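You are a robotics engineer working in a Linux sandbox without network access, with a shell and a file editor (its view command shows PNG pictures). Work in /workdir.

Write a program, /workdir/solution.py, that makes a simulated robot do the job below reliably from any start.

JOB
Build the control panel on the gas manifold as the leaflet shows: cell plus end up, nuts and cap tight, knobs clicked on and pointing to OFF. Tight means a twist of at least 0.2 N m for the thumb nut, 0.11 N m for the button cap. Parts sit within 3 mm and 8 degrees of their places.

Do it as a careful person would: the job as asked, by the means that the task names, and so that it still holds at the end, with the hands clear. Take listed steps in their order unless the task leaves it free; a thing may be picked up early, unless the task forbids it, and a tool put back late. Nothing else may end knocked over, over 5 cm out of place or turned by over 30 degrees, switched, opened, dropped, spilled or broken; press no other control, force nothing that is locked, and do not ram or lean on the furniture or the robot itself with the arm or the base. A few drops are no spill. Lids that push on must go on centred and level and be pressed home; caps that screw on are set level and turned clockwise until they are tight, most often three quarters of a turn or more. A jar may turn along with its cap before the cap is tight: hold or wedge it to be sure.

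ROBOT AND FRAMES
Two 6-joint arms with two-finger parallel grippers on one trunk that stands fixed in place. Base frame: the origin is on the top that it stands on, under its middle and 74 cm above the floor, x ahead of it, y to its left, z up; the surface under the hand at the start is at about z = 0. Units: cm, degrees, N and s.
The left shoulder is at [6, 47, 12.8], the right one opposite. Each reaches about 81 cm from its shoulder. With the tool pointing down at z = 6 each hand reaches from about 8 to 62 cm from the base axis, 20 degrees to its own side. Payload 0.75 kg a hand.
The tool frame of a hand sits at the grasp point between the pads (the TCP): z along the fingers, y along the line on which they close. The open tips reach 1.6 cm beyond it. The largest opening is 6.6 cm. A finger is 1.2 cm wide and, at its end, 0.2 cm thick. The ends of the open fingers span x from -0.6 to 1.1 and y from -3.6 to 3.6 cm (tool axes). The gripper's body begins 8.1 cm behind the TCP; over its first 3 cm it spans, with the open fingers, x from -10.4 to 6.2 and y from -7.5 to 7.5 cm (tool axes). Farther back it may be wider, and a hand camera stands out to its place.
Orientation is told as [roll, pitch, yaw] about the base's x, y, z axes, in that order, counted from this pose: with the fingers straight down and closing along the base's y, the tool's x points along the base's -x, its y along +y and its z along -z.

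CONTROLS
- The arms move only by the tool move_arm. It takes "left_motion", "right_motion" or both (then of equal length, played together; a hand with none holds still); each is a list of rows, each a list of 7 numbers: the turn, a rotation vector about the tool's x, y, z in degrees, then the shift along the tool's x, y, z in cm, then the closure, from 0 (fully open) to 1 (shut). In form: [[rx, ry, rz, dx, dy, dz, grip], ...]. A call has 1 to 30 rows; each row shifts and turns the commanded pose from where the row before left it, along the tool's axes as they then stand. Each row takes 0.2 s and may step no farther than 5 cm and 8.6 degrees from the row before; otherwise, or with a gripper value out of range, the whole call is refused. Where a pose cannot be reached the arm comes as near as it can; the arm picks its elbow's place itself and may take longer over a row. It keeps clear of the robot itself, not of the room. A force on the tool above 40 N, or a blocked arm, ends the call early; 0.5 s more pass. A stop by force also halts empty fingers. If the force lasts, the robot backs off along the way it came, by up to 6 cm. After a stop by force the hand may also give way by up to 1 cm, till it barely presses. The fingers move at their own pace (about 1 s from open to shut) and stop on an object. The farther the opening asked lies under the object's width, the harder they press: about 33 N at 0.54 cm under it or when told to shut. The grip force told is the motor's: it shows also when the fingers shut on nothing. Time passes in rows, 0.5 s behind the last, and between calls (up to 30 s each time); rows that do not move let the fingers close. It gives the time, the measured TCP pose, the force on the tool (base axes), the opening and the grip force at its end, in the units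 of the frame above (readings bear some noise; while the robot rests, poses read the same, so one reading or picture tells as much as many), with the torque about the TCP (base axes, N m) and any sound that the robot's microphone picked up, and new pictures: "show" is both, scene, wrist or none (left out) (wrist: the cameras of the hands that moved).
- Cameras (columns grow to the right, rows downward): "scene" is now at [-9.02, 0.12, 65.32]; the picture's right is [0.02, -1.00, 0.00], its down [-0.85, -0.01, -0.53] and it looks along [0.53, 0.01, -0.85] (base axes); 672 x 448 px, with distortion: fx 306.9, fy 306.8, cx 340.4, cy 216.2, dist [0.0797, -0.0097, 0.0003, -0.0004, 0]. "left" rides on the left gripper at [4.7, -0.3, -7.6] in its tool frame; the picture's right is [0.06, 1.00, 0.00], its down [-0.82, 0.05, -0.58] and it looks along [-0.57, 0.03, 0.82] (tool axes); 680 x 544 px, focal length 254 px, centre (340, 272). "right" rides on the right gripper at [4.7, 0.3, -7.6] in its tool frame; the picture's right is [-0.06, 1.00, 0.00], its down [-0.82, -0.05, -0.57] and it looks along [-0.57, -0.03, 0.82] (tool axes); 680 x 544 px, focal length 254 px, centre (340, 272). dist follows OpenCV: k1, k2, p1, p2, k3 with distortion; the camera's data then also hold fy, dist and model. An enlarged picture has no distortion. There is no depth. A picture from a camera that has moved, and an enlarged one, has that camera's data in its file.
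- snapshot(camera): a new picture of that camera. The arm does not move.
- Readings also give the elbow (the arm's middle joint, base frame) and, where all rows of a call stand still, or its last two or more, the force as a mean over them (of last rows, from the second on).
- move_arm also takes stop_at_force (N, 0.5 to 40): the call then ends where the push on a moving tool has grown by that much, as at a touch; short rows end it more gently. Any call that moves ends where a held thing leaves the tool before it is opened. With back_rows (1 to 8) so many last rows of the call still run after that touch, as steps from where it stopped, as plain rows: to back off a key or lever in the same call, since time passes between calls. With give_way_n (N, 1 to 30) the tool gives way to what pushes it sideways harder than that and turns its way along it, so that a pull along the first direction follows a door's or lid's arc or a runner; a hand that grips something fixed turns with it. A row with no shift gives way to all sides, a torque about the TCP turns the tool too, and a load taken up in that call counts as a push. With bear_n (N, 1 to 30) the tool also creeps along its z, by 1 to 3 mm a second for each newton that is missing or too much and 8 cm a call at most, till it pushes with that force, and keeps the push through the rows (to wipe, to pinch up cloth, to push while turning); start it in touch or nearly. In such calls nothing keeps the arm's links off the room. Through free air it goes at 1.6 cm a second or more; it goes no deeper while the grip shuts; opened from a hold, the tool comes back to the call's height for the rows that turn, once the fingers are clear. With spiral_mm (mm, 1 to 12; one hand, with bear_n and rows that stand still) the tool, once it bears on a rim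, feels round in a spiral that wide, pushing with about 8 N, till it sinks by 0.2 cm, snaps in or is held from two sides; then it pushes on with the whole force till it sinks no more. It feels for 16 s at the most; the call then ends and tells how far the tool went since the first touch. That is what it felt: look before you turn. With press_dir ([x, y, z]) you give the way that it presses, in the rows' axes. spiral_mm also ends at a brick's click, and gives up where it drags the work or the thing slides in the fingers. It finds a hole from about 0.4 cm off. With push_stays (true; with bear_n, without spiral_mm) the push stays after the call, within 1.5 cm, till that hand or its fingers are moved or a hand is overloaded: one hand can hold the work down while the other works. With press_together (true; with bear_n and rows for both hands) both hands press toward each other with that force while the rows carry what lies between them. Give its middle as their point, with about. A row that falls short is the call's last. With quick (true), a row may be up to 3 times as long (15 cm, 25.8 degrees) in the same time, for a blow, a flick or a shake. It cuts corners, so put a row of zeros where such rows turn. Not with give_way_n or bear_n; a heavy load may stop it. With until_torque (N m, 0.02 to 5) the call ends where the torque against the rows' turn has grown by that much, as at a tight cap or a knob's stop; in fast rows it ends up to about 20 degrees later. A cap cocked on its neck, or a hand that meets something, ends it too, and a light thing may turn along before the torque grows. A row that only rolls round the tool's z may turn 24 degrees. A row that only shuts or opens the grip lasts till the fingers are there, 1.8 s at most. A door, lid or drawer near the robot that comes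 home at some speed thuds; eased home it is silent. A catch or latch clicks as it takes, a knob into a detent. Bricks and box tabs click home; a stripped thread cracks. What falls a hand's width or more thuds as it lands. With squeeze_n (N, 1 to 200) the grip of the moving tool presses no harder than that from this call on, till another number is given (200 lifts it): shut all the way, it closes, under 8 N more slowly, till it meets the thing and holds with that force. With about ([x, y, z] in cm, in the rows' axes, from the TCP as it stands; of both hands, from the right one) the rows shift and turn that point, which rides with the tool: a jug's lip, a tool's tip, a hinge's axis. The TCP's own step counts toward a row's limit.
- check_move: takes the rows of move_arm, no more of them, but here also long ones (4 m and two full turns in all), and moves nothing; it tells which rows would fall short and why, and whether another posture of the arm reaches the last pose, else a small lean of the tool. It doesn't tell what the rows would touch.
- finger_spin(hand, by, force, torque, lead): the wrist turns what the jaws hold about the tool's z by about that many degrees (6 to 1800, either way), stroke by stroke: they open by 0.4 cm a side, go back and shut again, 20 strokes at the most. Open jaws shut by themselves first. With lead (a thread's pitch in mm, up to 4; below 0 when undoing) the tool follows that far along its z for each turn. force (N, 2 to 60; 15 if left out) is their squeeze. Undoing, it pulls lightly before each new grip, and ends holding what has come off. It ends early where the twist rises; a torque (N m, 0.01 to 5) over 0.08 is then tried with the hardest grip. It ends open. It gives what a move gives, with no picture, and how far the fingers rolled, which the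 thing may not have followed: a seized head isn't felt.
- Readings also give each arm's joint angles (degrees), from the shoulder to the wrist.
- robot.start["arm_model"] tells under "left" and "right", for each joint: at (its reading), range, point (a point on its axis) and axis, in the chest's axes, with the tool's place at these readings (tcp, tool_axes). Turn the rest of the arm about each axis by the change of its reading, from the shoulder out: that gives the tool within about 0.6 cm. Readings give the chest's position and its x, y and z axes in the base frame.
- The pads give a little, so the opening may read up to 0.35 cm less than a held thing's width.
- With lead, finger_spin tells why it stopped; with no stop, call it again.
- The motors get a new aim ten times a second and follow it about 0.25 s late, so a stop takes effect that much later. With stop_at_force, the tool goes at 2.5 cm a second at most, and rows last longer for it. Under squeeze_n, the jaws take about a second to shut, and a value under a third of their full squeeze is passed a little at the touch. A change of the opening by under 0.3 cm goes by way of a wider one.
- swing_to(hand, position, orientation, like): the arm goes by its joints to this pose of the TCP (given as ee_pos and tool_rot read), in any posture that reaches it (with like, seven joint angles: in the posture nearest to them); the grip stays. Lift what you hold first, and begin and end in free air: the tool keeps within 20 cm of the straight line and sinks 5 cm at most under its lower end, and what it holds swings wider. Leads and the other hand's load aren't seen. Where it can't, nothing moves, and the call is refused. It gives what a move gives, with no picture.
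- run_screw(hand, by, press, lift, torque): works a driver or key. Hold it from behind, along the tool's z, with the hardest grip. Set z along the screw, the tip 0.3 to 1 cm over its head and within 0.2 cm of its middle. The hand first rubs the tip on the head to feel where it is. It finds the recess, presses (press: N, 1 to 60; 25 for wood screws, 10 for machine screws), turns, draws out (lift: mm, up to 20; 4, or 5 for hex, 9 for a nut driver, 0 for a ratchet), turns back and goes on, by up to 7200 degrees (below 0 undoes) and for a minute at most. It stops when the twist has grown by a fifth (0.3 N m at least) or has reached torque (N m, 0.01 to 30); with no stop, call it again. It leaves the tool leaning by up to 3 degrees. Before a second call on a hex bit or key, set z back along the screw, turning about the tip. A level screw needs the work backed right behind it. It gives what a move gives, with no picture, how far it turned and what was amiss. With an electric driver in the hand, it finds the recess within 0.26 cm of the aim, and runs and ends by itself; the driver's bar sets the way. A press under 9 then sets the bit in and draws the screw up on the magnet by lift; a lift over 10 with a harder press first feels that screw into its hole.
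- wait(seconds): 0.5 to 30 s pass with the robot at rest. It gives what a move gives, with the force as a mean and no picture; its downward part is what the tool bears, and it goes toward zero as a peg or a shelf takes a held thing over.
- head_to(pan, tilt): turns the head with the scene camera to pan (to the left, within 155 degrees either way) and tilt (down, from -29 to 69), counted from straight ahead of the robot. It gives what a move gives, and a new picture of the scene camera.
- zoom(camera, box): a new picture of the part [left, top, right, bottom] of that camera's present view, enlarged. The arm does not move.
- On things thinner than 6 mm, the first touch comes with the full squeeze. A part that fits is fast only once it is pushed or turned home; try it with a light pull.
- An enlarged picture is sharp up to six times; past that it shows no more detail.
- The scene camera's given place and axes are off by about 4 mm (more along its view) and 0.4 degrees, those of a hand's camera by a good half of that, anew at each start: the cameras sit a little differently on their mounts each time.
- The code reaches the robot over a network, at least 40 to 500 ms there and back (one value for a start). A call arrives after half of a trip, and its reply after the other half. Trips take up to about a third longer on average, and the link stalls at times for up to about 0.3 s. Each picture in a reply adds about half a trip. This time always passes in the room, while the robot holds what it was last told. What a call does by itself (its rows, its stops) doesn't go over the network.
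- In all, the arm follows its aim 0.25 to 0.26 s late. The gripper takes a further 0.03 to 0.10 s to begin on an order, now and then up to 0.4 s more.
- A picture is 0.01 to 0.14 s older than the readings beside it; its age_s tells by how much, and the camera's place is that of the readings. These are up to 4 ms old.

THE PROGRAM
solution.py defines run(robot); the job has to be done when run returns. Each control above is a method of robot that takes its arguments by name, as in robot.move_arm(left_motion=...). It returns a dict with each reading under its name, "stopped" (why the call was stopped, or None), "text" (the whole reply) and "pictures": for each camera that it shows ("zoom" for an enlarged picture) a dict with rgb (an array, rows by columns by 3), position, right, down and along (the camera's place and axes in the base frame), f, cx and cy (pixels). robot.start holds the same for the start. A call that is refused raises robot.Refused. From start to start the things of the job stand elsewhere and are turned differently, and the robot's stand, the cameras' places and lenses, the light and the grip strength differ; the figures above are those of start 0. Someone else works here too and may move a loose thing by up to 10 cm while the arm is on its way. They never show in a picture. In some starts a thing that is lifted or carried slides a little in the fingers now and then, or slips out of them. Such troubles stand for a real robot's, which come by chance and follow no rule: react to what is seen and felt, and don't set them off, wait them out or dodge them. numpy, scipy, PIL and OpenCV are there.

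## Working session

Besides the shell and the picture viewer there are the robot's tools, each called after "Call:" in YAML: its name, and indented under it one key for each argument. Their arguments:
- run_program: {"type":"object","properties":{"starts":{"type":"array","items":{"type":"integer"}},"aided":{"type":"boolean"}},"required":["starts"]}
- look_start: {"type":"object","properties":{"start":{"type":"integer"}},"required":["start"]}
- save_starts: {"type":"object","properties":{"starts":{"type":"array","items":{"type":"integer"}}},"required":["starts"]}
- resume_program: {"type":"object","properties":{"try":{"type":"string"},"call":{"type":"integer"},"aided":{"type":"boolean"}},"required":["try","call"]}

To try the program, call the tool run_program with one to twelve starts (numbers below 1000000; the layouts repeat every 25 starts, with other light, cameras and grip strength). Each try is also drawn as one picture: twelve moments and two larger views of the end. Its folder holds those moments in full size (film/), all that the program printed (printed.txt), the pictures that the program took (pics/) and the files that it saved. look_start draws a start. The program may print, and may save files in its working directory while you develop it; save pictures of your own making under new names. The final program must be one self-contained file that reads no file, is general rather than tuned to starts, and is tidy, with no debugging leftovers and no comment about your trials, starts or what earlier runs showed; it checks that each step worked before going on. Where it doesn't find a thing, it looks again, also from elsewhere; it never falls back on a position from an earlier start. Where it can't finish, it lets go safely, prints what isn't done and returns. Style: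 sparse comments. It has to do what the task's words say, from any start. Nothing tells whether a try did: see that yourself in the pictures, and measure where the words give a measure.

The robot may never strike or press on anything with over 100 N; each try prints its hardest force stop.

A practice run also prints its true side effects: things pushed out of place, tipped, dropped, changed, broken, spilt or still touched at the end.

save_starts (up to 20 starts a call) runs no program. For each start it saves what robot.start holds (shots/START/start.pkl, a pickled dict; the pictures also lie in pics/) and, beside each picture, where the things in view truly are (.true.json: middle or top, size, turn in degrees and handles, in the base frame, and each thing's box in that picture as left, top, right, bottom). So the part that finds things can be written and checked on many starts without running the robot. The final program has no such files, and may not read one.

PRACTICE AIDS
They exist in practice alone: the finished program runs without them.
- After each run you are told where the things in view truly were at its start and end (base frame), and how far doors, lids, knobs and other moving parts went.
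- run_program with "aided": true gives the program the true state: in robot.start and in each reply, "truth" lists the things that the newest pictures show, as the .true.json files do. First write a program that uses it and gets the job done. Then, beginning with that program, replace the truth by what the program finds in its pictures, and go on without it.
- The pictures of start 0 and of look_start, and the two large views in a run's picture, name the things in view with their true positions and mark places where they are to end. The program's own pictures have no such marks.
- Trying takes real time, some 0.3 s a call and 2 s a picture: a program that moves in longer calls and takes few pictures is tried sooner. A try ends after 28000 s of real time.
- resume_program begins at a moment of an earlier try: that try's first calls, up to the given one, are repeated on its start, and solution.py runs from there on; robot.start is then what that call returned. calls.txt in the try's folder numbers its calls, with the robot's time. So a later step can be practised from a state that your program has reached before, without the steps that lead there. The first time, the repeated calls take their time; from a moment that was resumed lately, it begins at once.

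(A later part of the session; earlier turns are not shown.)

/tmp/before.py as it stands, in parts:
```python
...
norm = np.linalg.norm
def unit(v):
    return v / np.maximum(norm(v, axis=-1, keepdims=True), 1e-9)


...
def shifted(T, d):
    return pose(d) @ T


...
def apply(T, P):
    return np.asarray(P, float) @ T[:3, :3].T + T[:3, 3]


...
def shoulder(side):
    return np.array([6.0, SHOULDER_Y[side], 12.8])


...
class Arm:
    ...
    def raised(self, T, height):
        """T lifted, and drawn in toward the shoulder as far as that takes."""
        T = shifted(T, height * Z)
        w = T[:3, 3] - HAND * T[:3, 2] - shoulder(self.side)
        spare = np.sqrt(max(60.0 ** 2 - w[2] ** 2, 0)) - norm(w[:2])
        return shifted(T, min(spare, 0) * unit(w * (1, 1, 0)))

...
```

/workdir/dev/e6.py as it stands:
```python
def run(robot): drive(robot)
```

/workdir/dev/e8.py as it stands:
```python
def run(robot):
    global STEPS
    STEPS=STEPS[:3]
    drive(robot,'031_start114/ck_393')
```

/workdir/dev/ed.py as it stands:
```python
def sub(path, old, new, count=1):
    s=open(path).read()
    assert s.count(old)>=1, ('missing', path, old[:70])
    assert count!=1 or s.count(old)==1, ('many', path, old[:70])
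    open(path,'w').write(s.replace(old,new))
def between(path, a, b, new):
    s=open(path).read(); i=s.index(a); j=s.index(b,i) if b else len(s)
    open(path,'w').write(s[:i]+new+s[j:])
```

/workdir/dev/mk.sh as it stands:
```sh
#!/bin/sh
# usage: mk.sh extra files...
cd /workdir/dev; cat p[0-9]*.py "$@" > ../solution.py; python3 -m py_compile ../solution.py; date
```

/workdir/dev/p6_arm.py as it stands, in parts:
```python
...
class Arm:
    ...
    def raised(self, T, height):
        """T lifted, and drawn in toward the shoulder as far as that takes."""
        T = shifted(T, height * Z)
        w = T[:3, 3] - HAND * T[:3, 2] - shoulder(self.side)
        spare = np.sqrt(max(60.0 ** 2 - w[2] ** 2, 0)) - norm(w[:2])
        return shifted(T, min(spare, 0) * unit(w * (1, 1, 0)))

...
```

```bash
cd /workdir/runs; grep -v "  step \|calibrated\|LOOSE\|scene" 035_start114/log.txt | cut -c1-330 | head -50
```

```text
ck 393
 797.8     PLAN thumb nut right [ 17.76 -42.63   0.85] 1.0 -> (array([21.9, -0.1,  0. ]), np.float64(1.0)) width 2.5 lean 44
 808.9 #001 look thumb nut 1.87 [ 0.04  0.07  0.09 -0.    0.   -0.15]
       call 397 move_arm {'stop_at_force': 16} {'right hand out of reach, approached as far as the arm can': "row 1 (row 1: the arm would meet the robot's body; short by 0.4 cm and 0.0 degrees)"}
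 811.2     TROUBLE right hand out of reach, approached as far as the arm can 
ck 406
 820.3     PLAN thumb nut right [ 17.8  -42.56   0.95] 1.0 -> (array([21.9, -0.1,  0. ]), np.float64(1.0)) width 2.5 lean 33
 841.2 #003 look thumb nut 1.88 [-0.01 -0.04  0.05  0.    0.    0.04]
       call 410 move_arm {'stop_at_force': 16} {'right hand out of reach, approached as far as the arm can': "row 1 (row 1: the arm would meet the robot's body; short by 0.7 cm and 1.0 degrees)"}
 843.4     TROUBLE right hand out of reach, approached as far as the arm can 
ck 419
 852.6     PLAN thumb nut right [ 17.79 -42.6    1.  ] 1.0 -> (array([21.9, -0.1,  0. ]), np.float64(1.0)) width 2.5 lean 40
 873.7 #005 look thumb nut 1.87 [ 0.    0.04 -0.04 -0.    0.   -0.34]
       call 423 move_arm {'stop_at_force': 16} {'right hand out of reach, approached as far as the arm can': "row 1 (row 1: the arm would meet the robot's body; short by 0.6 cm and 1.0 degrees)"}
 875.9     TROUBLE right hand out of reach, approached as far as the arm can 
ck 432
 884.9     PLAN thumb nut right [ 17.79 -42.56   0.95] 1.0 -> (array([21.9, -0.1,  0. ]), np.float64(1.0)) width 2.5 lean 29
 905.4 #007 look thumb nut 1.87 [0.01 0.01 0.05 0.   0.   0.1 ]
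       call 436 move_arm {'stop_at_force': 16} {'right hand out of reach, approached as far as the arm can': "row 1 (row 1: the arm would meet the robot's body; short by 0.9 cm and 1.0 degrees)"}
 907.5     TROUBLE right hand out of reach, approached as far as the arm can 
ck 445
 916.3     PLAN thumb nut right [ 17.8  -42.55   1.  ] 1.0 -> (array([21.9, -0.1,  0. ]), np.float64(1.0)) width 2.5 lean 36
 935.9 #009 look thumb nut 1.88 [-0.01 -0.03 -0.02 -0.    0.   -1.03]
       call 449 move_arm {'stop_at_force': 16} {'right hand out of reach, approached as far as the arm can': "row 1 (row 1: the arm would meet the robot's body; short by 0.8 cm and 1.0 degrees)"}
 938.2     TROUBLE right hand out of reach, approached as far as the arm can 
ck 458
 947.5     PLAN thumb nut right [ 17.79 -42.58   0.98] 1.0 -> (array([21.9, -0.1,  0. ]), np.float64(1.0)) width 2.5 lean 44
 967.7 #011 look thumb nut 1.88 [ 0.01  0.01 -0.02 -0.    0.   -0.22]
       call 462 move_arm {'stop_at_force': 16} {'right hand out of reach, approached as far as the arm can': "row 1 (row 1: the arm would meet the robot's body; short by 0.3 cm and 0.0 degrees)"}
 970.1     TROUBLE right hand out of reach, approached as far as the arm can 
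ck 471
 979.2     PLAN thumb nut right [ 17.8  -42.57   0.97] 1.0 -> (array([21.9, -0.1,  0. ]), np.float64(1.0)) width 2.5 lean 25
 998.7 #013 look thumb nut 1.87 [ 0.   -0.02  0.01  0.    0.    0.07]
       call 475 move_arm {'stop_at_force': 16} {'right hand out of reach, approached as far as the arm can': "row 1 (row 1: the arm would meet the robot's body; short by 0.9 cm and 1.0 degrees)"}
1000.9     TROUBLE right hand out of reach, approached as far as the arm can 
ck 484
1009.7     PLAN thumb nut right [ 17.81 -42.58   0.97] 1.0 -> (array([21.9, -0.1,  0. ]), np.float64(1.0)) width 2.5 lean 36
1029.6 #015 look thumb nut 1.88 [ 0.02 -0.    0.01 -0.    0.   -0.76]
       call 488 move_arm {'stop_at_force': 16} {'right hand out of reach, approached as far as the arm can': "row 1 (row 1: the arm would meet the robot's body; short by 0.3 cm and 0.0 degrees)"}
1032.0     TROUBLE right hand out of reach, approached as far as the arm can 
ck 497
1041.2     PLAN thumb nut right [ 17.83 -42.59   0.98] 1.0 -> (array([21.9, -0.1,  0. ]), np.float64(1.0)) width 2.5 lean 36
1060.6 #017 look thumb nut 1.87 [-0.04  0.02 -0.02 -0.    0.   -0.84]
       call 501 move_arm {'stop_at_force': 16} {'right hand out of reach, approached as far as the arm can': "row 1 (row 1: the arm would meet the robot's body; short by 0.8 cm and 1.0 degrees)"}
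1062.7     TROUBLE right hand out of reach, approached as far as the arm can 
END ['thumb nut', 'button cap', 'knob', 'knob', 'knob', 'knob', 'cell', 'dial ring', 'dial ring', 'dial ring', 'dial ring']
1071.6 #018 end
```

```bash
cd /workdir/dev; python3 - <<'E'
from ed import *
sub('p6_arm.py','''        """T lifted, and drawn in toward the shoulder as far as that takes."""
        T = shifted(T, height * Z)
''','''        """T lifted, and drawn in toward the shoulder, or away from it, as far as that takes."""
        tips = (apply(T, 1.6 * Z) - shoulder(self.side)) * (1, 1, 0)
        T = shifted(T, height * Z + max(0, min(14.5 - norm(tips), 0.6 * height)) * unit(tips))
''')
E
./mk.sh dbg.py e8.py
```

```text
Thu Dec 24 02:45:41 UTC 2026
```

Call:
resume_program:
  try: "031_start114"
  call: 393

```text
start 114: the program ran to its end; ended at 1049 s after 121 calls; force stops 0; side effects: none; picture: runs/036_start114/film.png
truly, at the start (base frame, cm): panel fascia middle [22.1, 4.7, 0.9], turned -90.0 degrees; gas valve middle [16.0, -31.8, 2.6], turned -135.0 degrees; dial ring middle [11.6, 20.2, 0.6], turned 95.0 degrees; gas valve middle [42.6, -16.6, 2.6], turned 10.0 degrees; dial ring middle [49.6, 31.4, 0.6], turned -9.0 degrees; gas valve middle [8.8, -10.5, 2.6], turned -93.0 degrees; dial ring middle [17.7, 32.9, 0.6], turned -145.0 degrees; gas valve middle [39.4, -28.9, 2.6], turned 45.0 degrees; dial ring middle [41.3, 53.0, 0.6], turned 149.0 degrees; igniter cell middle [47.1, -0.6, 2.5], turned -164.0 degrees; valve knob middle [26.5, 45.7, 1.3], turned -173.0 degrees; valve knob middle [42.7, 21.9, 1.3], turned -18.0 degrees; valve knob middle [42.2, 10.4, 1.3], turned 76.0 degrees; valve knob middle [40.2, 37.8, 1.3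], turned 116.0 degrees; thumb nut middle [45.1, -5.7, 0.9], turned 99.0 degrees; thumb nut middle [27.1, -42.5, 0.9], turned -140.0 degrees
truly, at the end (base frame, cm): panel fascia middle [35.2, 4.9, 4.5], turned -90.0 degrees; gas valve middle [35.9, -1.9, 4.7], turned -90.0 degrees; dial ring middle [11.6, 20.2, 0.6], turned 95.0 degrees; gas valve middle [36.0, 5.0, 4.7], turned -90.0 degrees; dial ring middle [49.6, 31.4, 0.6], turned -9.0 degrees; gas valve middle [35.9, 11.7, 4.7], turned -90.0 degrees; dial ring middle [17.7, 32.9, 0.6], turned -145.0 degrees; gas valve middle [36.0, 18.5, 4.7], turned -90.0 degrees; dial ring middle [41.3, 53.0, 0.6], turned 149.0 degrees; igniter cell middle [47.1, -0.6, 2.5], turned -164.0 degrees; valve knob middle [26.5, 45.7, 1.3], turned -173.0 degrees; valve knob middle [42.7, 21.9, 1.3], turned -18.0 degrees; valve knob middle [42.2, 10.4, 1.3], turned 76.0 degrees; valve knob middle [40.2, 37.8, 1.3], turned 116.0 degrees; thumb nut middle [35.2, -13.9, 6.3], turned -172.0 degrees; thumb nut middle [35.2, 23.5, 6.3], turned 158.0 degrees
The panel is built.
```

```bash
cd /workdir/dev; ./mk.sh dbg.py e6.py
```

```text
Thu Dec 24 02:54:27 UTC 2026
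```

Call:
run_program:
  starts: [131,132,137,139,216,241,127,130,133,134,135,140]

```text
start 131: the program ran to its end; ended at 1276 s after 905 calls; force stops 0; side effects: none; picture: runs/037_start131/film.png
truly, at the start (base frame, cm): panel fascia middle [25.8, 2.8, 0.9], turned -89.0 degrees; gas valve middle [6.4, -28.9, 2.6], turned 117.0 degrees; dial ring middle [13.1, 31.5, 0.6], turned 99.0 degrees; gas valve middle [43.6, -5.4, 2.6], turned 66.0 degrees; dial ring middle [42.5, 27.2, 0.6], turned -116.0 degrees; gas valve middle [35.9, -39.3, 2.6], turned -117.0 degrees; dial ring middle [44.5, 10.3, 0.6], turned 114.0 degrees; gas valve middle [24.5, -35.5, 1.9], turned -15.0 degrees; dial ring middle [30.8, 31.1, 0.6], turned 51.0 degrees; igniter cell middle [12.2, -6.8, 2.5], turned -146.0 degrees; valve knob middle [45.3, 35.8, 1.3], turned -109.0 degrees; valve knob middle [47.1, 49.0, 1.3], turned 105.0 degrees; valve knob middle [14.6, 22.8, 1.3], turned 126.0 degrees; valve knob middle [54.3, 39.5, 1.3], turned -111.0 degrees; thumb nut middle [51.4, -27.1, 0.9], turned 113.0 degrees; thumb nut middle [37.7, -21.3, 0.9], turned 33.0 degrees
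truly, at the end (base frame, cm): panel fascia middle [35.2, 4.9, 4.5], turned -90.0 degrees; dial ring middle [35.1, 18.6, 6.0], turned 159.0 degrees; gas valve middle [35.9, 18.6, 4.7], turned -90.0 degrees; dial ring middle [35.3, -1.9, 6.0], turned -174.0 degrees; dial ring middle [35.2, 11.7, 6.0], turned 114.0 degrees; dial ring middle [35.3, 5.1, 6.0], turned 19.0 degrees; valve knob middle [35.2, 18.6, 7.3], turned -89.0 degrees; valve knob middle [35.3, 5.0, 7.3], turned -91.0 degrees; valve knob middle [35.2, -1.9, 7.3], turned -90.0 degrees; valve knob middle [35.2, 11.8, 7.3], turned -89.0 degrees; thumb nut middle [35.2, 23.5, 6.3], turned -68.0 degrees; thumb nut middle [35.2, -13.9, 6.3], turned 118.0 degrees; button cap middle [35.2, -8.5, 7.0], turned 70.0 degrees; valves carton middle [65.2, -39.2, 6.0], turned -91.0 degrees
The panel is built.

start 132: the program ran to its end; ended at 1810 s after 1177 calls; force stops 0; side effects: none; picture: runs/037_start132/film.png
truly, at the start (base frame, cm): panel fascia middle [17.5, -1.4, 0.9], turned -82.0 degrees; gas valve middle [47.9, 0.5, 2.6], turned 115.0 degrees; dial ring middle [51.2, 47.9, 0.6], turned -135.0 degrees; gas valve middle [30.3, -5.4, 2.6], turned 11.0 degrees; dial ring middle [57.9, 21.9, 0.6], turned 40.0 degrees; gas valve middle [30.1, -41.8, 2.6], turned 136.0 degrees; dial ring middle [17.7, 26.8, 0.6], turned -134.0 degrees; gas valve middle [49.2, -18.4, 2.6], turned -85.0 degrees; dial ring middle [29.3, 21.0, 0.6], turned -115.0 degrees; igniter cell middle [36.0, 3.6, 2.5], turned 110.0 degrees; valve knob middle [36.0, 31.8, 1.3], turned 18.0 degrees; valve knob middle [19.4, 36.7, 1.3], turned 22.0 degrees; valve knob middle [51.2, 30.8, 1.3], turned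 -124.0 degrees; valve knob middle [28.1, 33.1, 1.3], turned -51.0 degrees; thumb nut middle [39.5, -43.2, 0.9], turned 70.0 degrees; thumb nut middle [28.7, -12.7, 0.9], turned -18.0 degrees
truly, at the end (base frame, cm): panel fascia middle [40.2, -0.1, 4.5], turned -90.0 degrees; dial ring middle [40.2, 0.0, 6.0], turned 165.0 degrees; gas valve middle [40.9, 6.8, 4.7], turned -89.0 degrees; dial ring middle [40.2, -6.9, 6.0], turned 37.0 degrees; dial ring middle [40.2, 13.6, 6.0], turned -135.0 degrees; dial ring middle [40.2, 6.8, 6.0], turned -119.0 degrees; igniter cell middle [40.2, -13.5, 4.7], turned 5.0 degrees; valve knob middle [40.2, -6.8, 7.3], turned -87.0 degrees; valve knob middle [40.3, -0.1, 7.3], turned -91.0 degrees; valve knob middle [40.2, 13.6, 7.3], turned -90.0 degrees; valve knob middle [40.2, 6.8, 7.3], turned -89.0 degrees; thumb nut middle [40.2, -18.9, 6.3], turned -144.0 degrees; thumb nut middle [40.2, 18.5, 6.3], turned 113.0 degrees; button cap middle [40.2, -13.5, 7.0], turned -15.0 degrees
Setback: stopped in row 15 (left hand): the held thing left the tool; the commanded pose is now the measured one.
Setback: there is no free way.
Setback: the cell is not where it was.
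The panel is built.

start 137: the program ran to its end; ended at 1513 s after 911 calls; force stops 0; side effects: none; picture: runs/037_start137/film.png
truly, at the start (base frame, cm): panel fascia middle [13.7, 5.2, 0.9], turned -88.0 degrees; gas valve middle [42.7, -30.7, 2.6], turned -64.0 degrees; dial ring middle [44.2, 38.2, 0.6], turned -149.0 degrees; gas valve middle [25.7, 1.5, 2.6], turned -48.0 degrees; dial ring middle [18.4, 42.1, 0.6], turned 79.0 degrees; gas valve middle [43.9, -0.7, 2.6], turned -164.0 degrees; dial ring middle [60.8, 36.0, 0.6], turned 118.0 degrees; gas valve middle [5.1, -26.3, 2.6], turned 101.0 degrees; dial ring middle [24.1, 34.3, 0.6], turned -133.0 degrees; igniter cell middle [12.4, -21.0, 2.5], turned 59.0 degrees; valve knob middle [59.8, 47.3, 1.3], turned -48.0 degrees; valve knob middle [45.9, 23.4, 1.3], turned 105.0 degrees; valve knob middle [46.4, 8.7, 1.3], turned 127.0 degrees; valve knob middle [26.0, 46.9, 1.3], turned 96.0 degrees; thumb nut middle [39.6, -41.7, 0.9], turned -4.0 degrees; thumb nut middle [49.0, -32.7, 0.9], turned 95.0 degrees
truly, at the end (base frame, cm): panel fascia middle [35.1, 4.9, 4.5], turned -90.0 degrees; dial ring middle [35.1, -1.9, 6.0], turned 152.0 degrees; gas valve middle [35.9, 11.7, 4.7], turned -90.0 degrees; dial ring middle [35.1, 18.5, 6.0], turned -10.0 degrees; gas valve middle [35.9, 18.5, 4.7], turned -90.0 degrees; dial ring middle [35.3, 11.6, 6.0], turned 29.0 degrees; dial ring middle [35.1, 5.0, 6.0], turned -163.0 degrees; valve knob middle [35.2, 5.0, 7.3], turned -90.0 degrees; valve knob middle [35.1, -1.8, 7.3], turned -88.0 degrees; valve knob middle [35.2, 18.5, 7.3], turned -90.0 degrees; valve knob middle [35.2, 11.7, 7.3], turned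 -86.0 degrees; thumb nut middle [35.2, -13.9, 6.3], turned 112.0 degrees; thumb nut middle [35.2, 23.5, 6.3], turned -136.0 degrees; button cap middle [35.2, -8.5, 7.0], turned -120.0 degrees; valves carton middle [65.2, -39.2, 6.0], turned -91.0 degrees
The panel is built.

start 139: the program ran to its end; ended at 1590 s after 1054 calls; force stops 0; side effects: none; picture: runs/037_start139/film.png
truly, at the start (base frame, cm): panel fascia middle [22.1, 4.7, 0.9], turned -90.0 degrees; gas valve middle [16.0, -31.8, 2.6], turned -135.0 degrees; dial ring middle [11.6, 20.2, 0.6], turned 95.0 degrees; gas valve middle [42.6, -16.6, 2.6], turned 10.0 degrees; dial ring middle [49.6, 31.4, 0.6], turned -9.0 degrees; gas valve middle [8.8, -10.5, 2.6], turned -93.0 degrees; dial ring middle [17.7, 32.9, 0.6], turned -145.0 degrees; gas valve middle [39.4, -28.9, 2.6], turned 45.0 degrees; dial ring middle [41.3, 53.0, 0.6], turned 149.0 degrees; igniter cell middle [47.1, -0.6, 2.5], turned -164.0 degrees; valve knob middle [26.5, 45.7, 1.3], turned -173.0 degrees; valve knob middle [42.7, 21.9, 1.3], turned -18.0 degrees; valve knob middle [42.2, 10.4, 1.3], turned 76.0 degrees; valve knob middle [40.2, 37.8, 1.3], turned 116.0 degrees; thumb nut middle [45.1, -5.7, 0.9], turned 99.0 degrees; thumb nut middle [27.1, -42.5, 0.9], turned -140.0 degrees
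truly, at the end (base frame, cm): panel fascia middle [35.2, 4.9, 4.5], turned -90.0 degrees; dial ring middle [35.3, 18.4, 6.0], turned 127.0 degrees; gas valve middle [36.0, 18.5, 4.7], turned -90.0 degrees; dial ring middle [35.2, 5.0, 6.0], turned -68.0 degrees; dial ring middle [35.2, 11.6, 6.0], turned -145.0 degrees; gas valve middle [35.9, 5.0, 4.7], turned -91.0 degrees; dial ring middle [35.1, -1.9, 6.0], turned 89.0 degrees; valve knob middle [35.3, 18.5, 7.3], turned -90.0 degrees; valve knob middle [35.2, 11.7, 7.3], turned -89.0 degrees; valve knob middle [35.2, 5.0, 7.3], turned -89.0 degrees; valve knob middle [35.2, -1.9, 7.3], turned -88.0 degrees; thumb nut middle [35.2, -13.9, 6.3], turned -176.0 degrees; thumb nut middle [35.2, 23.5, 6.3], turned 22.0 degrees; button cap middle [35.2, -8.5, 7.0], turned 83.0 degrees; valves carton middle [65.2, -39.2, 6.0], turned -91.0 degrees
Setback: the thumb nut is not where it was.
Setback: the thumb nut has slid in the hand.
The panel is built.

start 216: the program ran to its end; ended at 1681 s after 1037 calls; force stops 0; side effects: none; picture: runs/037_start216/film.png
truly, at the start (base frame, cm): panel fascia middle [29.4, 3.3, 0.9], turned -98.0 degrees; gas valve middle [48.3, -15.0, 2.6], turned 116.0 degrees; dial ring middle [9.0, 24.5, 0.6], turned -16.0 degrees; gas valve middle [13.5, -23.1, 2.6], turned -114.0 degrees; dial ring middle [32.7, 39.9, 0.6], turned 53.0 degrees; gas valve middle [67.7, -23.7, 2.6], turned 179.0 degrees; dial ring middle [63.1, 31.7, 0.6], turned -104.0 degrees; gas valve middle [46.5, -39.9, 2.6], turned -30.0 degrees; dial ring middle [18.0, 26.2, 0.6], turned -58.0 degrees; igniter cell middle [34.3, -40.7, 2.5], turned 70.0 degrees; valve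 knob middle [45.1, 37.4, 1.3], turned -100.0 degrees; valve knob middle [17.2, 16.1, 1.3], turned 46.0 degrees; valve knob middle [51.4, 26.5, 1.3], turned -137.0 degrees; valve knob middle [48.6, 3.7, 1.3], turned -23.0 degrees; thumb nut middle [20.1, -33.1, 0.9], turned 164.0 degrees; thumb nut middle [48.5, -7.5, 0.9], turned 157.0 degrees
truly, at the end (base frame, cm): panel fascia middle [40.2, -0.1, 4.5], turned -90.0 degrees; gas valve middle [40.9, 13.6, 4.7], turned -91.0 degrees; dial ring middle [40.1, 13.7, 6.0], turned 17.0 degrees; dial ring middle [40.2, 0.1, 6.0], turned -7.0 degrees; dial ring middle [40.3, -6.9, 6.0], turned -135.0 degrees; dial ring middle [40.2, 6.7, 6.0], turned -56.0 degrees; valve knob middle [40.2, 6.7, 7.3], turned -90.0 degrees; valve knob middle [40.2, -6.9, 7.3], turned -89.0 degrees; valve knob middle [40.2, 13.6, 7.3], turned -90.0 degrees; valve knob middle [40.2, 0.0, 7.3], turned -89.0 degrees; thumb nut middle [40.2, 18.5, 6.3], turned -71.0 degrees; thumb nut middle [40.2, -18.9, 6.3], turned -83.0 degrees; button cap middle [40.2, -13.5, 7.0], turned -1.0 degrees
Setback: the grip missed the valve.
The panel is built.

start 241: the program ran to its end; ended at 1473 s after 1060 calls; force stops 0; side effects: none; picture: runs/037_start241/film.png
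truly, at the start (base frame, cm): panel fascia middle [29.4, 3.3, 0.9], turned -98.0 degrees; gas valve middle [48.3, -15.0, 2.6], turned 116.0 degrees; dial ring middle [9.0, 24.5, 0.6], turned -16.0 degrees; gas valve middle [13.5, -23.1, 2.6], turned -114.0 degrees; dial ring middle [32.7, 39.9, 0.6], turned 53.0 degrees; gas valve middle [67.7, -23.7, 2.6], turned 179.0 degrees; dial ring middle [63.1, 31.7, 0.6], turned -104.0 degrees; gas valve middle [46.5, -39.9, 2.6], turned -30.0 degrees; dial ring middle [18.0, 26.2, 0.6], turned -58.0 degrees; igniter cell middle [34.3, -40.7, 2.5], turned 70.0 degrees; valve knob middle [45.1, 37.4, 1.3], turned -100.0 degrees; valve knob middle [17.2, 16.1, 1.3], turned 46.0 degrees; valve knob middle [51.4, 26.5, 1.3], turned -137.0 degrees; valve knob middle [48.6, 3.7, 1.3], turned -23.0 degrees; thumb nut middle [20.1, -33.1, 0.9], turned 164.0 degrees; thumb nut middle [48.5, -7.5, 0.9], turned 157.0 degrees
truly, at the end (base frame, cm): panel fascia middle [40.2, -0.1, 4.5], turned -90.0 degrees; dial ring middle [40.3, 0.0, 6.0], turned 12.0 degrees; dial ring middle [40.2, 13.5, 6.0], turned 22.0 degrees; dial ring middle [40.3, -6.9, 6.0], turned -105.0 degrees; dial ring middle [40.3, 6.7, 6.0], turned -56.0 degrees; valve knob middle [40.3, 6.7, 7.3], turned -90.0 degrees; valve knob middle [40.2, -6.8, 7.3], turned -90.0 degrees; valve knob middle [40.2, 13.5, 7.3], turned -87.0 degrees; valve knob middle [40.3, 0.0, 7.3], turned -93.0 degrees; thumb nut middle [40.2, 18.5, 6.3], turned -50.0 degrees; thumb nut middle [40.2, -18.9, 6.3], turned -88.0 degrees; button cap middle [40.2, -13.5, 7.0], turned 2.0 degrees
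The panel is built.

start 127: the program ran to its end; ended at 1455 s after 919 calls; force stops 0; side effects: none; picture: runs/037_start127/film.png
truly, at the start (base frame, cm): panel fascia middle [17.9, 4.8, 0.9], turned -90.0 degrees; gas valve middle [40.4, 11.3, 2.6], turned 53.0 degrees; dial ring middle [39.5, 26.1, 0.6], turned -177.0 degrees; gas valve middle [6.5, -29.3, 2.6], turned -166.0 degrees; dial ring middle [19.0, 43.7, 0.6], turned 134.0 degrees; gas valve middle [24.6, -15.1, 2.6], turned 45.0 degrees; dial ring middle [3.3, 24.9, 0.6], turned 11.0 degrees; gas valve middle [8.4, -16.1, 2.6], turned 171.0 degrees; dial ring middle [44.1, 35.3, 0.6], turned 57.0 degrees; igniter cell middle [32.6, -27.8, 2.5], turned 88.0 degrees; valve knob middle [9.4, 16.2, 1.3], turned 158.0 degrees; valve knob middle [21.9, 52.3, 1.3], turned -128.0 degrees; valve knob middle [32.7, 33.8, 1.3], turned 83.0 degrees; valve knob middle [24.7, 18.1, 1.3], turned -12.0 degrees; thumb nut middle [41.0, -5.8, 0.9], turned -71.0 degrees; thumb nut middle [30.2, -39.5, 0.9], turned 11.0 degrees
truly, at the end (base frame, cm): panel fascia middle [30.2, 4.9, 4.5], turned -90.0 degrees; gas valve middle [30.9, 4.9, 4.7], turned -90.0 degrees; dial ring middle [30.2, 11.7, 6.0], turned 153.0 degrees; dial ring middle [30.2, 18.6, 6.0], turned 104.0 degrees; gas valve middle [30.9, 11.7, 4.7], turned -89.0 degrees; dial ring middle [30.3, 5.0, 6.0], turned 39.0 degrees; dial ring middle [30.2, -1.8, 6.0], turned -4.0 degrees; igniter cell middle [30.2, -8.5, 4.7], turned 113.0 degrees; valve knob middle [30.2, 11.7, 7.3], turned -89.0 degrees; valve knob middle [30.3, 18.6, 7.3], turned -90.0 degrees; valve knob middle [30.2, 4.9, 7.3], turned -88.0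 degrees; valve knob middle [30.2, -1.8, 7.3], turned -91.0 degrees; thumb nut middle [30.2, -13.9, 6.3], turned 48.0 degrees; thumb nut middle [30.2, 23.5, 6.3], turned 176.0 degrees; button cap middle [30.2, -8.5, 7.0], turned 51.0 degrees; valves carton middle [60.2, -39.2, 6.0], turned -91.0 degrees
The panel is built.

start 130: the program ran to its end; ended at 1589 s after 1102 calls; force stops 1, the hardest at 49 N; side effects: none; picture: runs/037_start130/film.png
truly, at the start (base frame, cm): panel fascia middle [20.8, -6.3, 0.9], turned -95.0 degrees; gas valve middle [21.0, -49.0, 1.2], turned 175.0 degrees; dial ring middle [8.2, 13.5, 0.6], turned 89.0 degrees; gas valve middle [39.3, -30.6, 2.6], turned 8.0 degrees; dial ring middle [35.1, 32.2, 0.6], turned -148.0 degrees; gas valve middle [45.2, -38.7, 2.6], turned 134.0 degrees; dial ring middle [25.6, 38.6, 0.6], turned -141.0 degrees; gas valve middle [54.5, -39.9, 2.6], turned -62.0 degrees; dial ring middle [49.5, 25.9, 0.6], turned 118.0 degrees; igniter cell middle [45.1, 4.3, 2.5], turned 133.0 degrees; valve knob middle [27.9, 27.6, 1.3], turned 179.0 degrees; valve knob middle [52.4, 34.0, 1.3], turned -5.0 degrees; valve knob middle [15.8, 25.7, 1.3], turned 81.0 degrees; valve knob middle [34.8, 23.6, 1.3], turned -152.0 degrees; thumb nut middle [15.7, -37.4, 0.9], turned -100.0 degrees; thumb nut middle [43.3, -6.0, 0.9], turned 129.0 degrees
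truly, at the end (base frame, cm): panel fascia middle [35.3, -5.1, 4.5], turned -90.0 degrees; gas valve middle [36.0, 8.5, 4.7], turned -90.0 degrees; dial ring middle [35.3, 1.8, 6.0], turned 117.0 degrees; gas valve middle [36.0, 1.8, 4.7], turned -91.0 degrees; dial ring middle [35.4, 8.5, 6.0], turned -172.0 degrees; gas valve middle [36.0, -5.1, 4.7], turned -90.0 degrees; dial ring middle [35.2, -5.0, 6.0], turned 107.0 degrees; gas valve middle [35.9, -11.8, 4.7], turned -89.0 degrees; dial ring middle [35.3, -11.9, 6.0], turned 155.0 degrees; valve knob middle [35.3, 8.5, 7.3], turned -90.0 degrees; valve knob middle [35.3, 1.8, 7.3], turned -90.0 degrees; valve knob middle [35.3, -5.1, 7.3], turned -92.0 degrees; valve knob middle [35.2, -11.8, 7.3], turned -88.0 degrees; thumb nut middle [35.2, 13.5, 6.3], turned 110.0 degrees; thumb nut middle [35.2, -23.9, 6.3], turned -172.0 degrees; button cap middle [35.2, -18.5, 7.0], turned 68.0 degrees
Setback: the grip missed the dial ring.
The panel is built.

start 133: the program ran to its end; ended at 1650 s after 1183 calls; force stops 0; side effects: none; picture: runs/037_start133/film.png
truly, at the start (base frame, cm): panel fascia middle [27.9, -0.2, 0.9], turned -90.0 degrees; gas valve middle [17.4, -5.7, 2.6], turned -104.0 degrees; dial ring middle [19.3, 4.3, 0.6], turned 3.0 degrees; gas valve middle [49.0, -10.7, 2.6], turned 134.0 degrees; dial ring middle [34.5, 27.2, 0.6], turned 154.0 degrees; gas valve middle [11.9, -10.0, 2.6], turned 170.0 degrees; dial ring middle [19.9, 12.0, 0.6], turned 76.0 degrees; gas valve middle [21.7, -21.8, 1.2], turned 24.0 degrees; dial ring middle [42.9, 26.8, 0.6], turned -28.0 degrees; igniter cell middle [37.2, -41.6, 2.5], turned -19.0 degrees; valve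 knob middle [59.3, 35.2, 1.3], turned -46.0 degrees; valve knob middle [52.1, 34.9, 1.3], turned 76.0 degrees; valve knob middle [50.2, 16.9, 1.3], turned -12.0 degrees; valve knob middle [26.4, 31.5, 1.3], turned 123.0 degrees; thumb nut middle [34.8, -13.8, 0.9], turned -116.0 degrees; thumb nut middle [61.3, -25.1, 0.9], turned 168.0 degrees
truly, at the end (base frame, cm): panel fascia middle [40.2, -0.2, 4.5], turned -90.0 degrees; dial ring middle [40.1, -6.9, 6.0], turned -29.0 degrees; dial ring middle [40.3, 13.4, 6.0], turned 125.0 degrees; dial ring middle [40.3, 6.6, 6.0], turned 119.0 degrees; gas valve middle [41.0, -0.1, 4.7], turned -91.0 degrees; dial ring middle [40.2, 0.0, 6.0], turned -56.0 degrees; valve knob middle [40.3, 6.7, 7.3], turned -89.0 degrees; valve knob middle [40.2, -6.9, 7.3], turned -89.0 degrees; valve knob middle [40.3, 13.5, 7.3], turned -90.0 degrees; valve knob middle [40.3, 0.0, 7.3], turned -90.0 degrees; thumb nut middle [40.2, 18.5, 6.3], turned 63.0 degrees; thumb nut middle [40.2, -18.9, 6.3], turned 166.0 degrees; button cap middle [40.2, -13.5, 7.0], turned 141.0 degrees
Setback: the button cap has missed its thread.
The panel is built.

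start 134: the program ran to its end; ended at 1762 s after 985 calls; force stops 0; side effects: none; picture: runs/037_start134/film.png
truly, at the start (base frame, cm): panel fascia middle [14.0, -5.7, 0.9], turned 91.0 degrees; gas valve middle [23.8, -21.0, 2.6], turned 18.0 degrees; dial ring middle [29.9, 18.6, 0.6], turned 133.0 degrees; gas valve middle [55.6, -35.5, 2.6], turned -96.0 degrees; dial ring middle [31.8, 35.3, 0.6], turned -107.0 degrees; gas valve middle [47.6, -11.6, 2.6], turned -70.0 degrees; dial ring middle [62.9, 37.1, 0.6], turned -109.0 degrees; gas valve middle [55.8, -40.4, 2.6], turned 85.0 degrees; dial ring middle [48.3, 25.4, 0.6], turned 67.0 degrees; igniter cell middle [49.3, -16.9, 2.5], turned -11.0 degrees; valve knob middle [50.7, 1.0, 1.3], turned 85.0 degrees; valve knob middle [47.2, 7.7, 1.3], turned -165.0 degrees; valve knob middle [37.5, 24.8, 1.3], turned -4.0 degrees; valve knob middle [43.9, 43.1, 1.3], turned 120.0 degrees; thumb nut middle [28.4, -1.7, 0.9], turned -16.0 degrees; thumb nut middle [27.7, -10.9, 0.9], turned 142.0 degrees
truly, at the end (base frame, cm): panel fascia middle [40.2, -0.1, 4.5], turned -90.0 degrees; dial ring middle [40.2, 6.8, 6.0], turned 134.0 degrees; dial ring middle [40.3, 13.6, 6.0], turned -133.0 degrees; dial ring middle [40.2, 0.0, 6.0], turned -168.0 degrees; dial ring middle [40.2, -6.8, 6.0], turned 128.0 degrees; valve knob middle [40.1, -6.8, 7.3], turned -89.0 degrees; valve knob middle [40.2, 13.6, 7.3], turned -91.0 degrees; valve knob middle [40.2, 6.7, 7.3], turned -88.0 degrees; valve knob middle [40.1, 0.0, 7.3], turned -89.0 degrees; thumb nut middle [40.2, 18.5, 6.3], turned 101.0 degrees; thumb nut middle [40.2, -18.9, 6.3], turned -140.0 degrees; button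 cap middle [40.2, -13.5, 7.0], turned 28.0 degrees
The panel is built.

start 135: the program ran to its end; ended at 1695 s after 1150 calls; force stops 0; side effects: none; picture: runs/037_start135/film.png
truly, at the start (base frame, cm): panel fascia middle [23.8, 1.9, 0.9], turned -86.0 degrees; gas valve middle [32.5, -41.0, 2.6], turned -165.0 degrees; dial ring middle [16.6, 33.7, 0.6], turned 95.0 degrees; gas valve middle [22.5, -39.1, 2.6], turned 175.0 degrees; dial ring middle [43.8, 32.3, 0.6], turned -89.0 degrees; gas valve middle [15.0, -19.3, 2.6], turned -67.0 degrees; dial ring middle [46.9, 1.4, 0.6], turned 172.0 degrees; gas valve middle [37.8, -40.2, 2.6], turned -78.0 degrees; dial ring middle [24.7, 27.4, 0.6], turned -130.0 degrees; igniter cell middle [34.0, -18.8, 2.5], turned 26.0 degrees; valve knob middle [49.0, 19.0, 1.3], turned 124.0 degrees; valve knob middle [29.4, 38.9, 1.3], turned -165.0 degrees; valve knob middle [50.8, 42.4, 1.3], turned -22.0 degrees; valve knob middle [56.9, 30.1, 1.3], turned 120.0 degrees; thumb nut middle [47.9, -12.4, 0.9], turned 90.0 degrees; thumb nut middle [48.3, -34.2, 0.9], turned 151.0 degrees
truly, at the end (base frame, cm): panel fascia middle [40.3, -0.1, 4.5], turned -90.0 degrees; dial ring middle [40.3, 0.0, 6.0], turned -142.0 degrees; dial ring middle [40.3, -6.9, 6.0], turned 31.0 degrees; dial ring middle [40.2, 13.5, 6.0], turned 142.0 degrees; gas valve middle [40.9, -6.8, 4.7], turned -89.0 degrees; dial ring middle [40.2, 6.7, 6.0], turned -132.0 degrees; igniter cell middle [40.3, -13.5, 4.7], turned 45.0 degrees; valve knob middle [40.2, 0.0, 7.3], turned -89.0 degrees; valve knob middle [40.2, 13.5, 7.3], turned -90.0 degrees; valve knob middle [40.2, 6.7, 7.3], turned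 -89.0 degrees; valve knob middle [40.2, -6.9, 7.3], turned -91.0 degrees; thumb nut middle [40.2, -18.9, 6.3], turned -157.0 degrees; thumb nut middle [40.2, 18.5, 6.3], turned -29.0 degrees; button cap middle [40.2, -13.5, 7.0], turned 50.0 degrees
Setback: stopped in row 28 (right hand): the held thing left the tool; the commanded pose is now the measured one.
Setback: stopped in row 10 (right hand): the held thing left the tool; the commanded pose is now the measured one.
Setback: the thumb nut is not where it was.
The panel is built.

start 140: the program ran to its end; ended at 1673 s after 1013 calls; force stops 0; side effects: none; picture: runs/037_start140/film.png
truly, at the start (base frame, cm): panel fascia middle [23.2, -6.9, 0.9], turned -103.0 degrees; gas valve middle [48.6, -7.3, 2.6], turned 106.0 degrees; dial ring middle [66.2, 22.7, 0.6], turned 42.0 degrees; gas valve middle [26.6, -42.7, 2.6], turned -49.0 degrees; dial ring middle [7.9, 33.2, 0.6], turned -115.0 degrees; gas valve middle [43.2, -32.4, 2.6], turned 74.0 degrees; dial ring middle [41.3, 36.6, 0.6], turned 176.0 degrees; gas valve middle [62.6, -32.9, 2.6], turned -52.0 degrees; dial ring middle [23.8, 20.2, 0.6], turned 35.0 degrees; igniter cell middle [13.0, -29.6, 2.5], turned 50.0 degrees; valve knob middle [51.7, 1.9, 1.3], turned 67.0 degrees; valve knob middle [50.1, 10.4, 1.3], turned 106.0 degrees; valve knob middle [27.3, 38.4, 1.3], turned -23.0 degrees; valve knob middle [38.8, 26.8, 1.3], turned -169.0 degrees; thumb nut middle [39.7, -46.7, 0.9], turned 180.0 degrees; thumb nut middle [50.1, -20.5, 0.9], turned -77.0 degrees
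truly, at the end (base frame, cm): panel fascia middle [40.3, -5.1, 4.5], turned -90.0 degrees; dial ring middle [40.2, -11.8, 6.0], turned 12.0 degrees; dial ring middle [40.3, 8.5, 6.0], turned -146.0 degrees; dial ring middle [40.3, -5.0, 6.0], turned -63.0 degrees; dial ring middle [40.2, 1.8, 6.0], turned 36.0 degrees; valve knob middle [40.2, -11.9, 7.3], turned -91.0 degrees; valve knob middle [40.3, -5.0, 7.3], turned -91.0 degrees; valve knob middle [40.2, 8.5, 7.3], turned -89.0 degrees; valve knob middle [40.2, 1.8, 7.3], turned -90.0 degrees; thumb nut middle [40.2, -23.9, 6.3], turned -119.0 degrees; thumb nut middle [40.2, 13.5, 6.3], turned 65.0 degrees; button cap middle [40.2, -18.5, 7.0], turned -104.0 degrees
Setback: the manifold does not look as it should.
The panel is built.
```

```bash
cd /workdir/runs; f(){ grep -v "  step \|calibrated\|LOOSE" 037_start$1/log.txt | grep -B$3 -A$4 "$2" | cut -c1-250; }; echo 130; f 130 "force\b.*N\|stopped" 12 8 | head -60; echo; echo 216; f 216 "grip missed" 6 26
```

```text
130
ck 45
  86.4     PLAN valve right [ 52.81 -39.43   2.6 ] 1.0 -> None width 2.4 lean 23
 110.2 #001 look valve 1.83 [ 0.69 -0.55 -0.14 -0.   -0.   -1.73]
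 115.1 #002 look valve 1.8 [-0.04 -0.05  0.04 -0.   -0.    0.09]
 118.3     grip [ 0.05  0.06 -0.02] 2.31 33.1 [0.5 0.7 6.4]
 119.7 #003 hand 0.77 [ 0.03 -0.01  0.02  0.16  0.24 -0.02] 2.31
 125.5 #004 hand 0.78 [ 0.03  0.01 -0.02 -0.15  0.3  -0.06] 2.31
 125.5 #005 site 0.89 [ 0.    0.02 -0.14 -0.1  -0.03  0.02]
 131.5 #006 hand 0.8 [ 0.03  0.   -0.02  0.09  0.39  0.19] 2.31
 131.5     hover [ 0.14 -0.23  0.03  0.09 -0.56  0.27] [-0.5  0.6  1.5]
 143.1     lowered [ 0.04  0.05  0.73 -0.47 -0.31  0.36] [-5.1 -3.8 12.5] 8 1
 143.1 #007 hand 0.82 [-0.08 -0.01  0.06 -0.04 -1.1  -0.31] 2.31
       call 74 move_arm {'bear_n': 10, 'spiral_mm': 3} {'stopped': 'stopped in row 2 (right hand): it sank and bears again, or is held from two sides; the commanded pose is now the measured one', 'the right tool went since the first touch': [0.01, -0
 151.3     lowered [ 0.17 -0.02 -0.1  -0.17 -1.98  0.19] [-9.6 -7.7 13.4] 4 0
 151.3 #008 hand 0.81 [ 0.08  0.01 -0.05 -0.16  2.43  0.27] 2.31
 151.3     inserted valve [ 0.08 -0.02 -0.09  0.1   0.45  0.  ] []
 155.7     relaxed -0.09 [ 0.1  -0.02 -0.09  0.27  0.14  0.28] [1.  0.6 1.4]
 158.6 #009 site 0.88 [-0.01 -0.02 -0.13 -0.07  0.   -0.07]
 158.6 #010 fitted valve 0.95 [ 0.15  0.06 -0.11  0.22  0.13  0.23]
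ck 87
 158.6     PLAN valve right [ 44.81 -37.46   2.6 ] 1.0 -> None width 2.4 lean 0
--
ck 91
 164.5     PLAN valve right [ 45.29 -38.07   2.39] 1.0 -> None width 2.4 lean 0
 170.7 #012 look valve 1.61 [-0.04  0.14 -0.   -0.    0.    0.35]
 174.8 #013 look valve 1.72 [-0.05 -0.02  0.02  0.   -0.   -0.05]
 178.2     grip [0.03 0.04 0.05] 2.31 33.0 [0.6 0.6 8. ]
 179.7 #014 hand 0.85 [ 0.01  0.01 -0.   -0.3  -0.41 -0.11] 2.31
 189.1 #015 hand 0.84 [ 0.   -0.    0.02  0.    0.18  0.08] 2.31
 189.1 #016 site 0.78 [-0.13  0.03 -0.03  0.03 -0.01  0.1 ]
 194.9 #017 hand 0.82 [ 0.03  0.01 -0.03 -0.08  0.28 -0.12] 2.31
 194.9     hover [-0.2  -0.07  0.07  0.23  0.18 -0.08] [0.2 0.9 1.1]
 214.8     lowered [ 0.07  0.03  0.55  0.53 -0.52 -0.15] [-2.2 -1.6 12.2] 14 5
 214.8 #018 hand 0.82 [-0.   -0.    0.01  0.11  0.07  0.04] 2.31
       call 129 move_arm {'bear_n': 10, 'spiral_mm': 3} {'stopped': 'stopped in row 2 (right hand): it sank and bears again, or is held from two sides; the commanded pose is now the measured one', 'the right tool went since the first touch': [0.0, -0
 222.0     lowered [ 0.11  0.06 -0.22  1.02 -0.92 -0.25] [-4.2 -5.5 13.1] 4 0
 222.0 #019 hand 0.85 [-0.01  0.02 -0.03 -0.47 -0.65  0.19] 2.31
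 222.0     inserted valve [ 0.09  0.03 -0.19  0.54 -0.27 -0.43] []
 227.3     relaxed -0.19 [ 0.09  0.02 -0.17  0.65 -0.37 -0.34] [1.6 2.2 2.5]
 230.1 #020 site 0.61 [-0.11  0.01 -0.05  0.02 -0.11  0.08]
 230.1 #021 fitted valve 0.82 [-0.    0.05 -0.2   0.1   0.03 -0.08]
ck 143
 230.1     PLAN valve right [ 38.61 -30.72   2.6 ] 1.0 -> None width 2.4 lean 8
--
ck 220
 337.5     PLAN valve left [ 9.32 -9.2   2.46] 1.0 -> None width 2.4 lean 7
 344.5 #036 look valve 1.77 [ 0.04  0.33  0.15  0.   -0.   -0.91]
 349.1 #037 look valve 1.79 [ 0.01 -0.06 -0.03  0.   -0.   -0.  ]
 355.9     grip [ 0.26  0.07 -0.04] 2.31 33.0 [-0.4 -4.3  1.4]
 357.3 #038 hand 0.89 [-0.08  0.   -0.03  0.05 -0.34 -0.14] 2.31
 363.9 #039 hand 0.84 [ 0.02  0.   -0.01  0.01  0.28  0.04] 2.31
 363.9 #040 site 0.8 [-0.01  0.02  0.   -0.17  0.1   0.09]
 369.8 #041 hand 0.85 [ 0.01  0.   -0.   -0.03  0.13 -0.02] 2.31
 369.8     hover [-0.08 -0.02 -0.06  0.21  0.17  0.11] [ 0.4 -1.   0.3]
 376.1     lowered [ 0.07 -0.05  0.92 -0.33  0.04  0.22] [ 0.1  1.5 15.3] 6 0
 376.1 #042 hand 0.83 [-0.   -0.01 -0.01  0.11 -0.08  0.03] 2.31
       call 248 move_arm {'bear_n': 10, 'spiral_mm': 3} {'stopped': 'stopped in row 2 (left hand): it sank and bears again, or is held from two sides; the commanded pose is now the measured one', 'the left tool went since the first touch': [-0.17, -0
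 384.1     lowered [-0.08 -0.15  0.01 -0.57 -0.16  0.42] [-3.   5.1 13.8] 4 0
 384.1 #043 hand 0.8 [ 0.01 -0.02 -0.02  0.43  0.01 -0.21] 2.31
 384.1     inserted valve [-0.06 -0.13  0.02 -0.11 -0.17  0.56] []

216
 178.9 #010 fitted valve 0.93 [ 0.03  0.07 -0.05  0.11  0.49  0.05]
ck 90
 178.9     PLAN valve right [ 67.06 -23.12   2.6 ] 1.0 -> (array([17.9,  0.9,  0. ]), np.float64(1.0)) width 3.15 lean 41
 193.3 #011 look valve 1.75 [ 0.22 -0.05 -0.18 -0.   -0.    0.  ]
 198.4 #012 look valve 1.72 [-0.06 -0.03  0.02  0.    0.   -0.56]
 208.2     grip [0.32 0.06 0.17] 0.0 21.7 [ 3.8  1.5 -1. ]
 208.2     TROUBLE the grip missed the valve 
 216.9 #013 scene
ck 112
 216.9     PLAN valve right [ 12.37 -23.04   2.6 ] 1.0 -> None width 2.4 lean 15
 242.6 #014 look valve 1.74 [-0.17  0.27 -0.13  0.   -0.    0.12]
 247.1 #015 look valve 1.75 [-0.   -0.08 -0.    0.    0.    0.04]
 252.0     grip [-0.01 -0.06 -0.21] 2.32 28.9 [-1.1  2.2  6.4]
 253.5 #016 hand 0.85 [-0.2  -0.02  0.03  0.18 -2.92  0.27] 2.32
 259.8 #017 hand 0.86 [ 0.19  0.01 -0.09 -0.13  2.58 -0.03] 2.32
 259.8 #018 site 0.81 [-0.19  0.07 -0.09 -0.   -0.06  0.16]
 266.2 #019 hand 0.89 [ 0.01  0.01  0.01 -0.08  0.21 -0.16] 2.32
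 266.2     hover [-0.09  0.04  0.07  0.29  0.16  0.05] [1.4 1.5 0. ]
 279.6     lowered [ 0.28  0.32  0.71  0.74 -0.79  0.33] [-0.6  1.1 13.7] 10 2
 279.6 #020 hand 0.82 [-0.17 -0.01  0.03  0.15 -2.4  -0.01] 2.32
       call 142 move_arm {'bear_n': 10, 'spiral_mm': 3} {'stopped': 'stopped in row 2 (right hand): it sank and bears again, or is held from two sides; the commanded pose is now the measured one', 'the right tool went since the first touch': [-0.2, -
 290.6     lowered [ 0.02  0.02 -0.26  2.08  0.77  0.6 ] [-4.7 -5.  10.5] 4 0
 290.6 #021 hand 0.86 [ 0.04  0.02 -0.14 -0.7  -0.83  0.21] 2.32
 290.6     inserted valve [ 0.02 -0.   -0.12  1.47  1.59  0.19] []
 295.9     relaxed -0.12 [ 0.01 -0.01 -0.1   1.65  1.39  0.37] [-1.2 -2.7 -0.1]
 299.0 #022 site 0.64 [-0.13  0.03 -0.06 -0.03  0.02  0.17]
 299.0 #023 fitted valve 0.95 [-0.02  0.06 -0.22  0.19  0.63  0.36]
ck 155
 299.0     PLAN valve right [ 48.41 -14.78   2.6 ] 1.0 -> (array([17.9,  0.9,  0. ]), np.float64(1.0)) width 2.4 lean 0
 308.4 #024 look valve 1.67 [ 0.09  0.08 -0.23  0.    0.    0.67]
 313.3 #025 look valve 1.69 [-0.03 -0.04  0.01  0.   -0.    0.01]
 317.0     grip [ 0.03  0.04 -0.05] 2.32 29.1 [1.5 0.9 6.4]
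 318.6 #026 hand 0.9 [ 0.    0.01  0.01 -0.22 -0.27  0.06] 2.32
```

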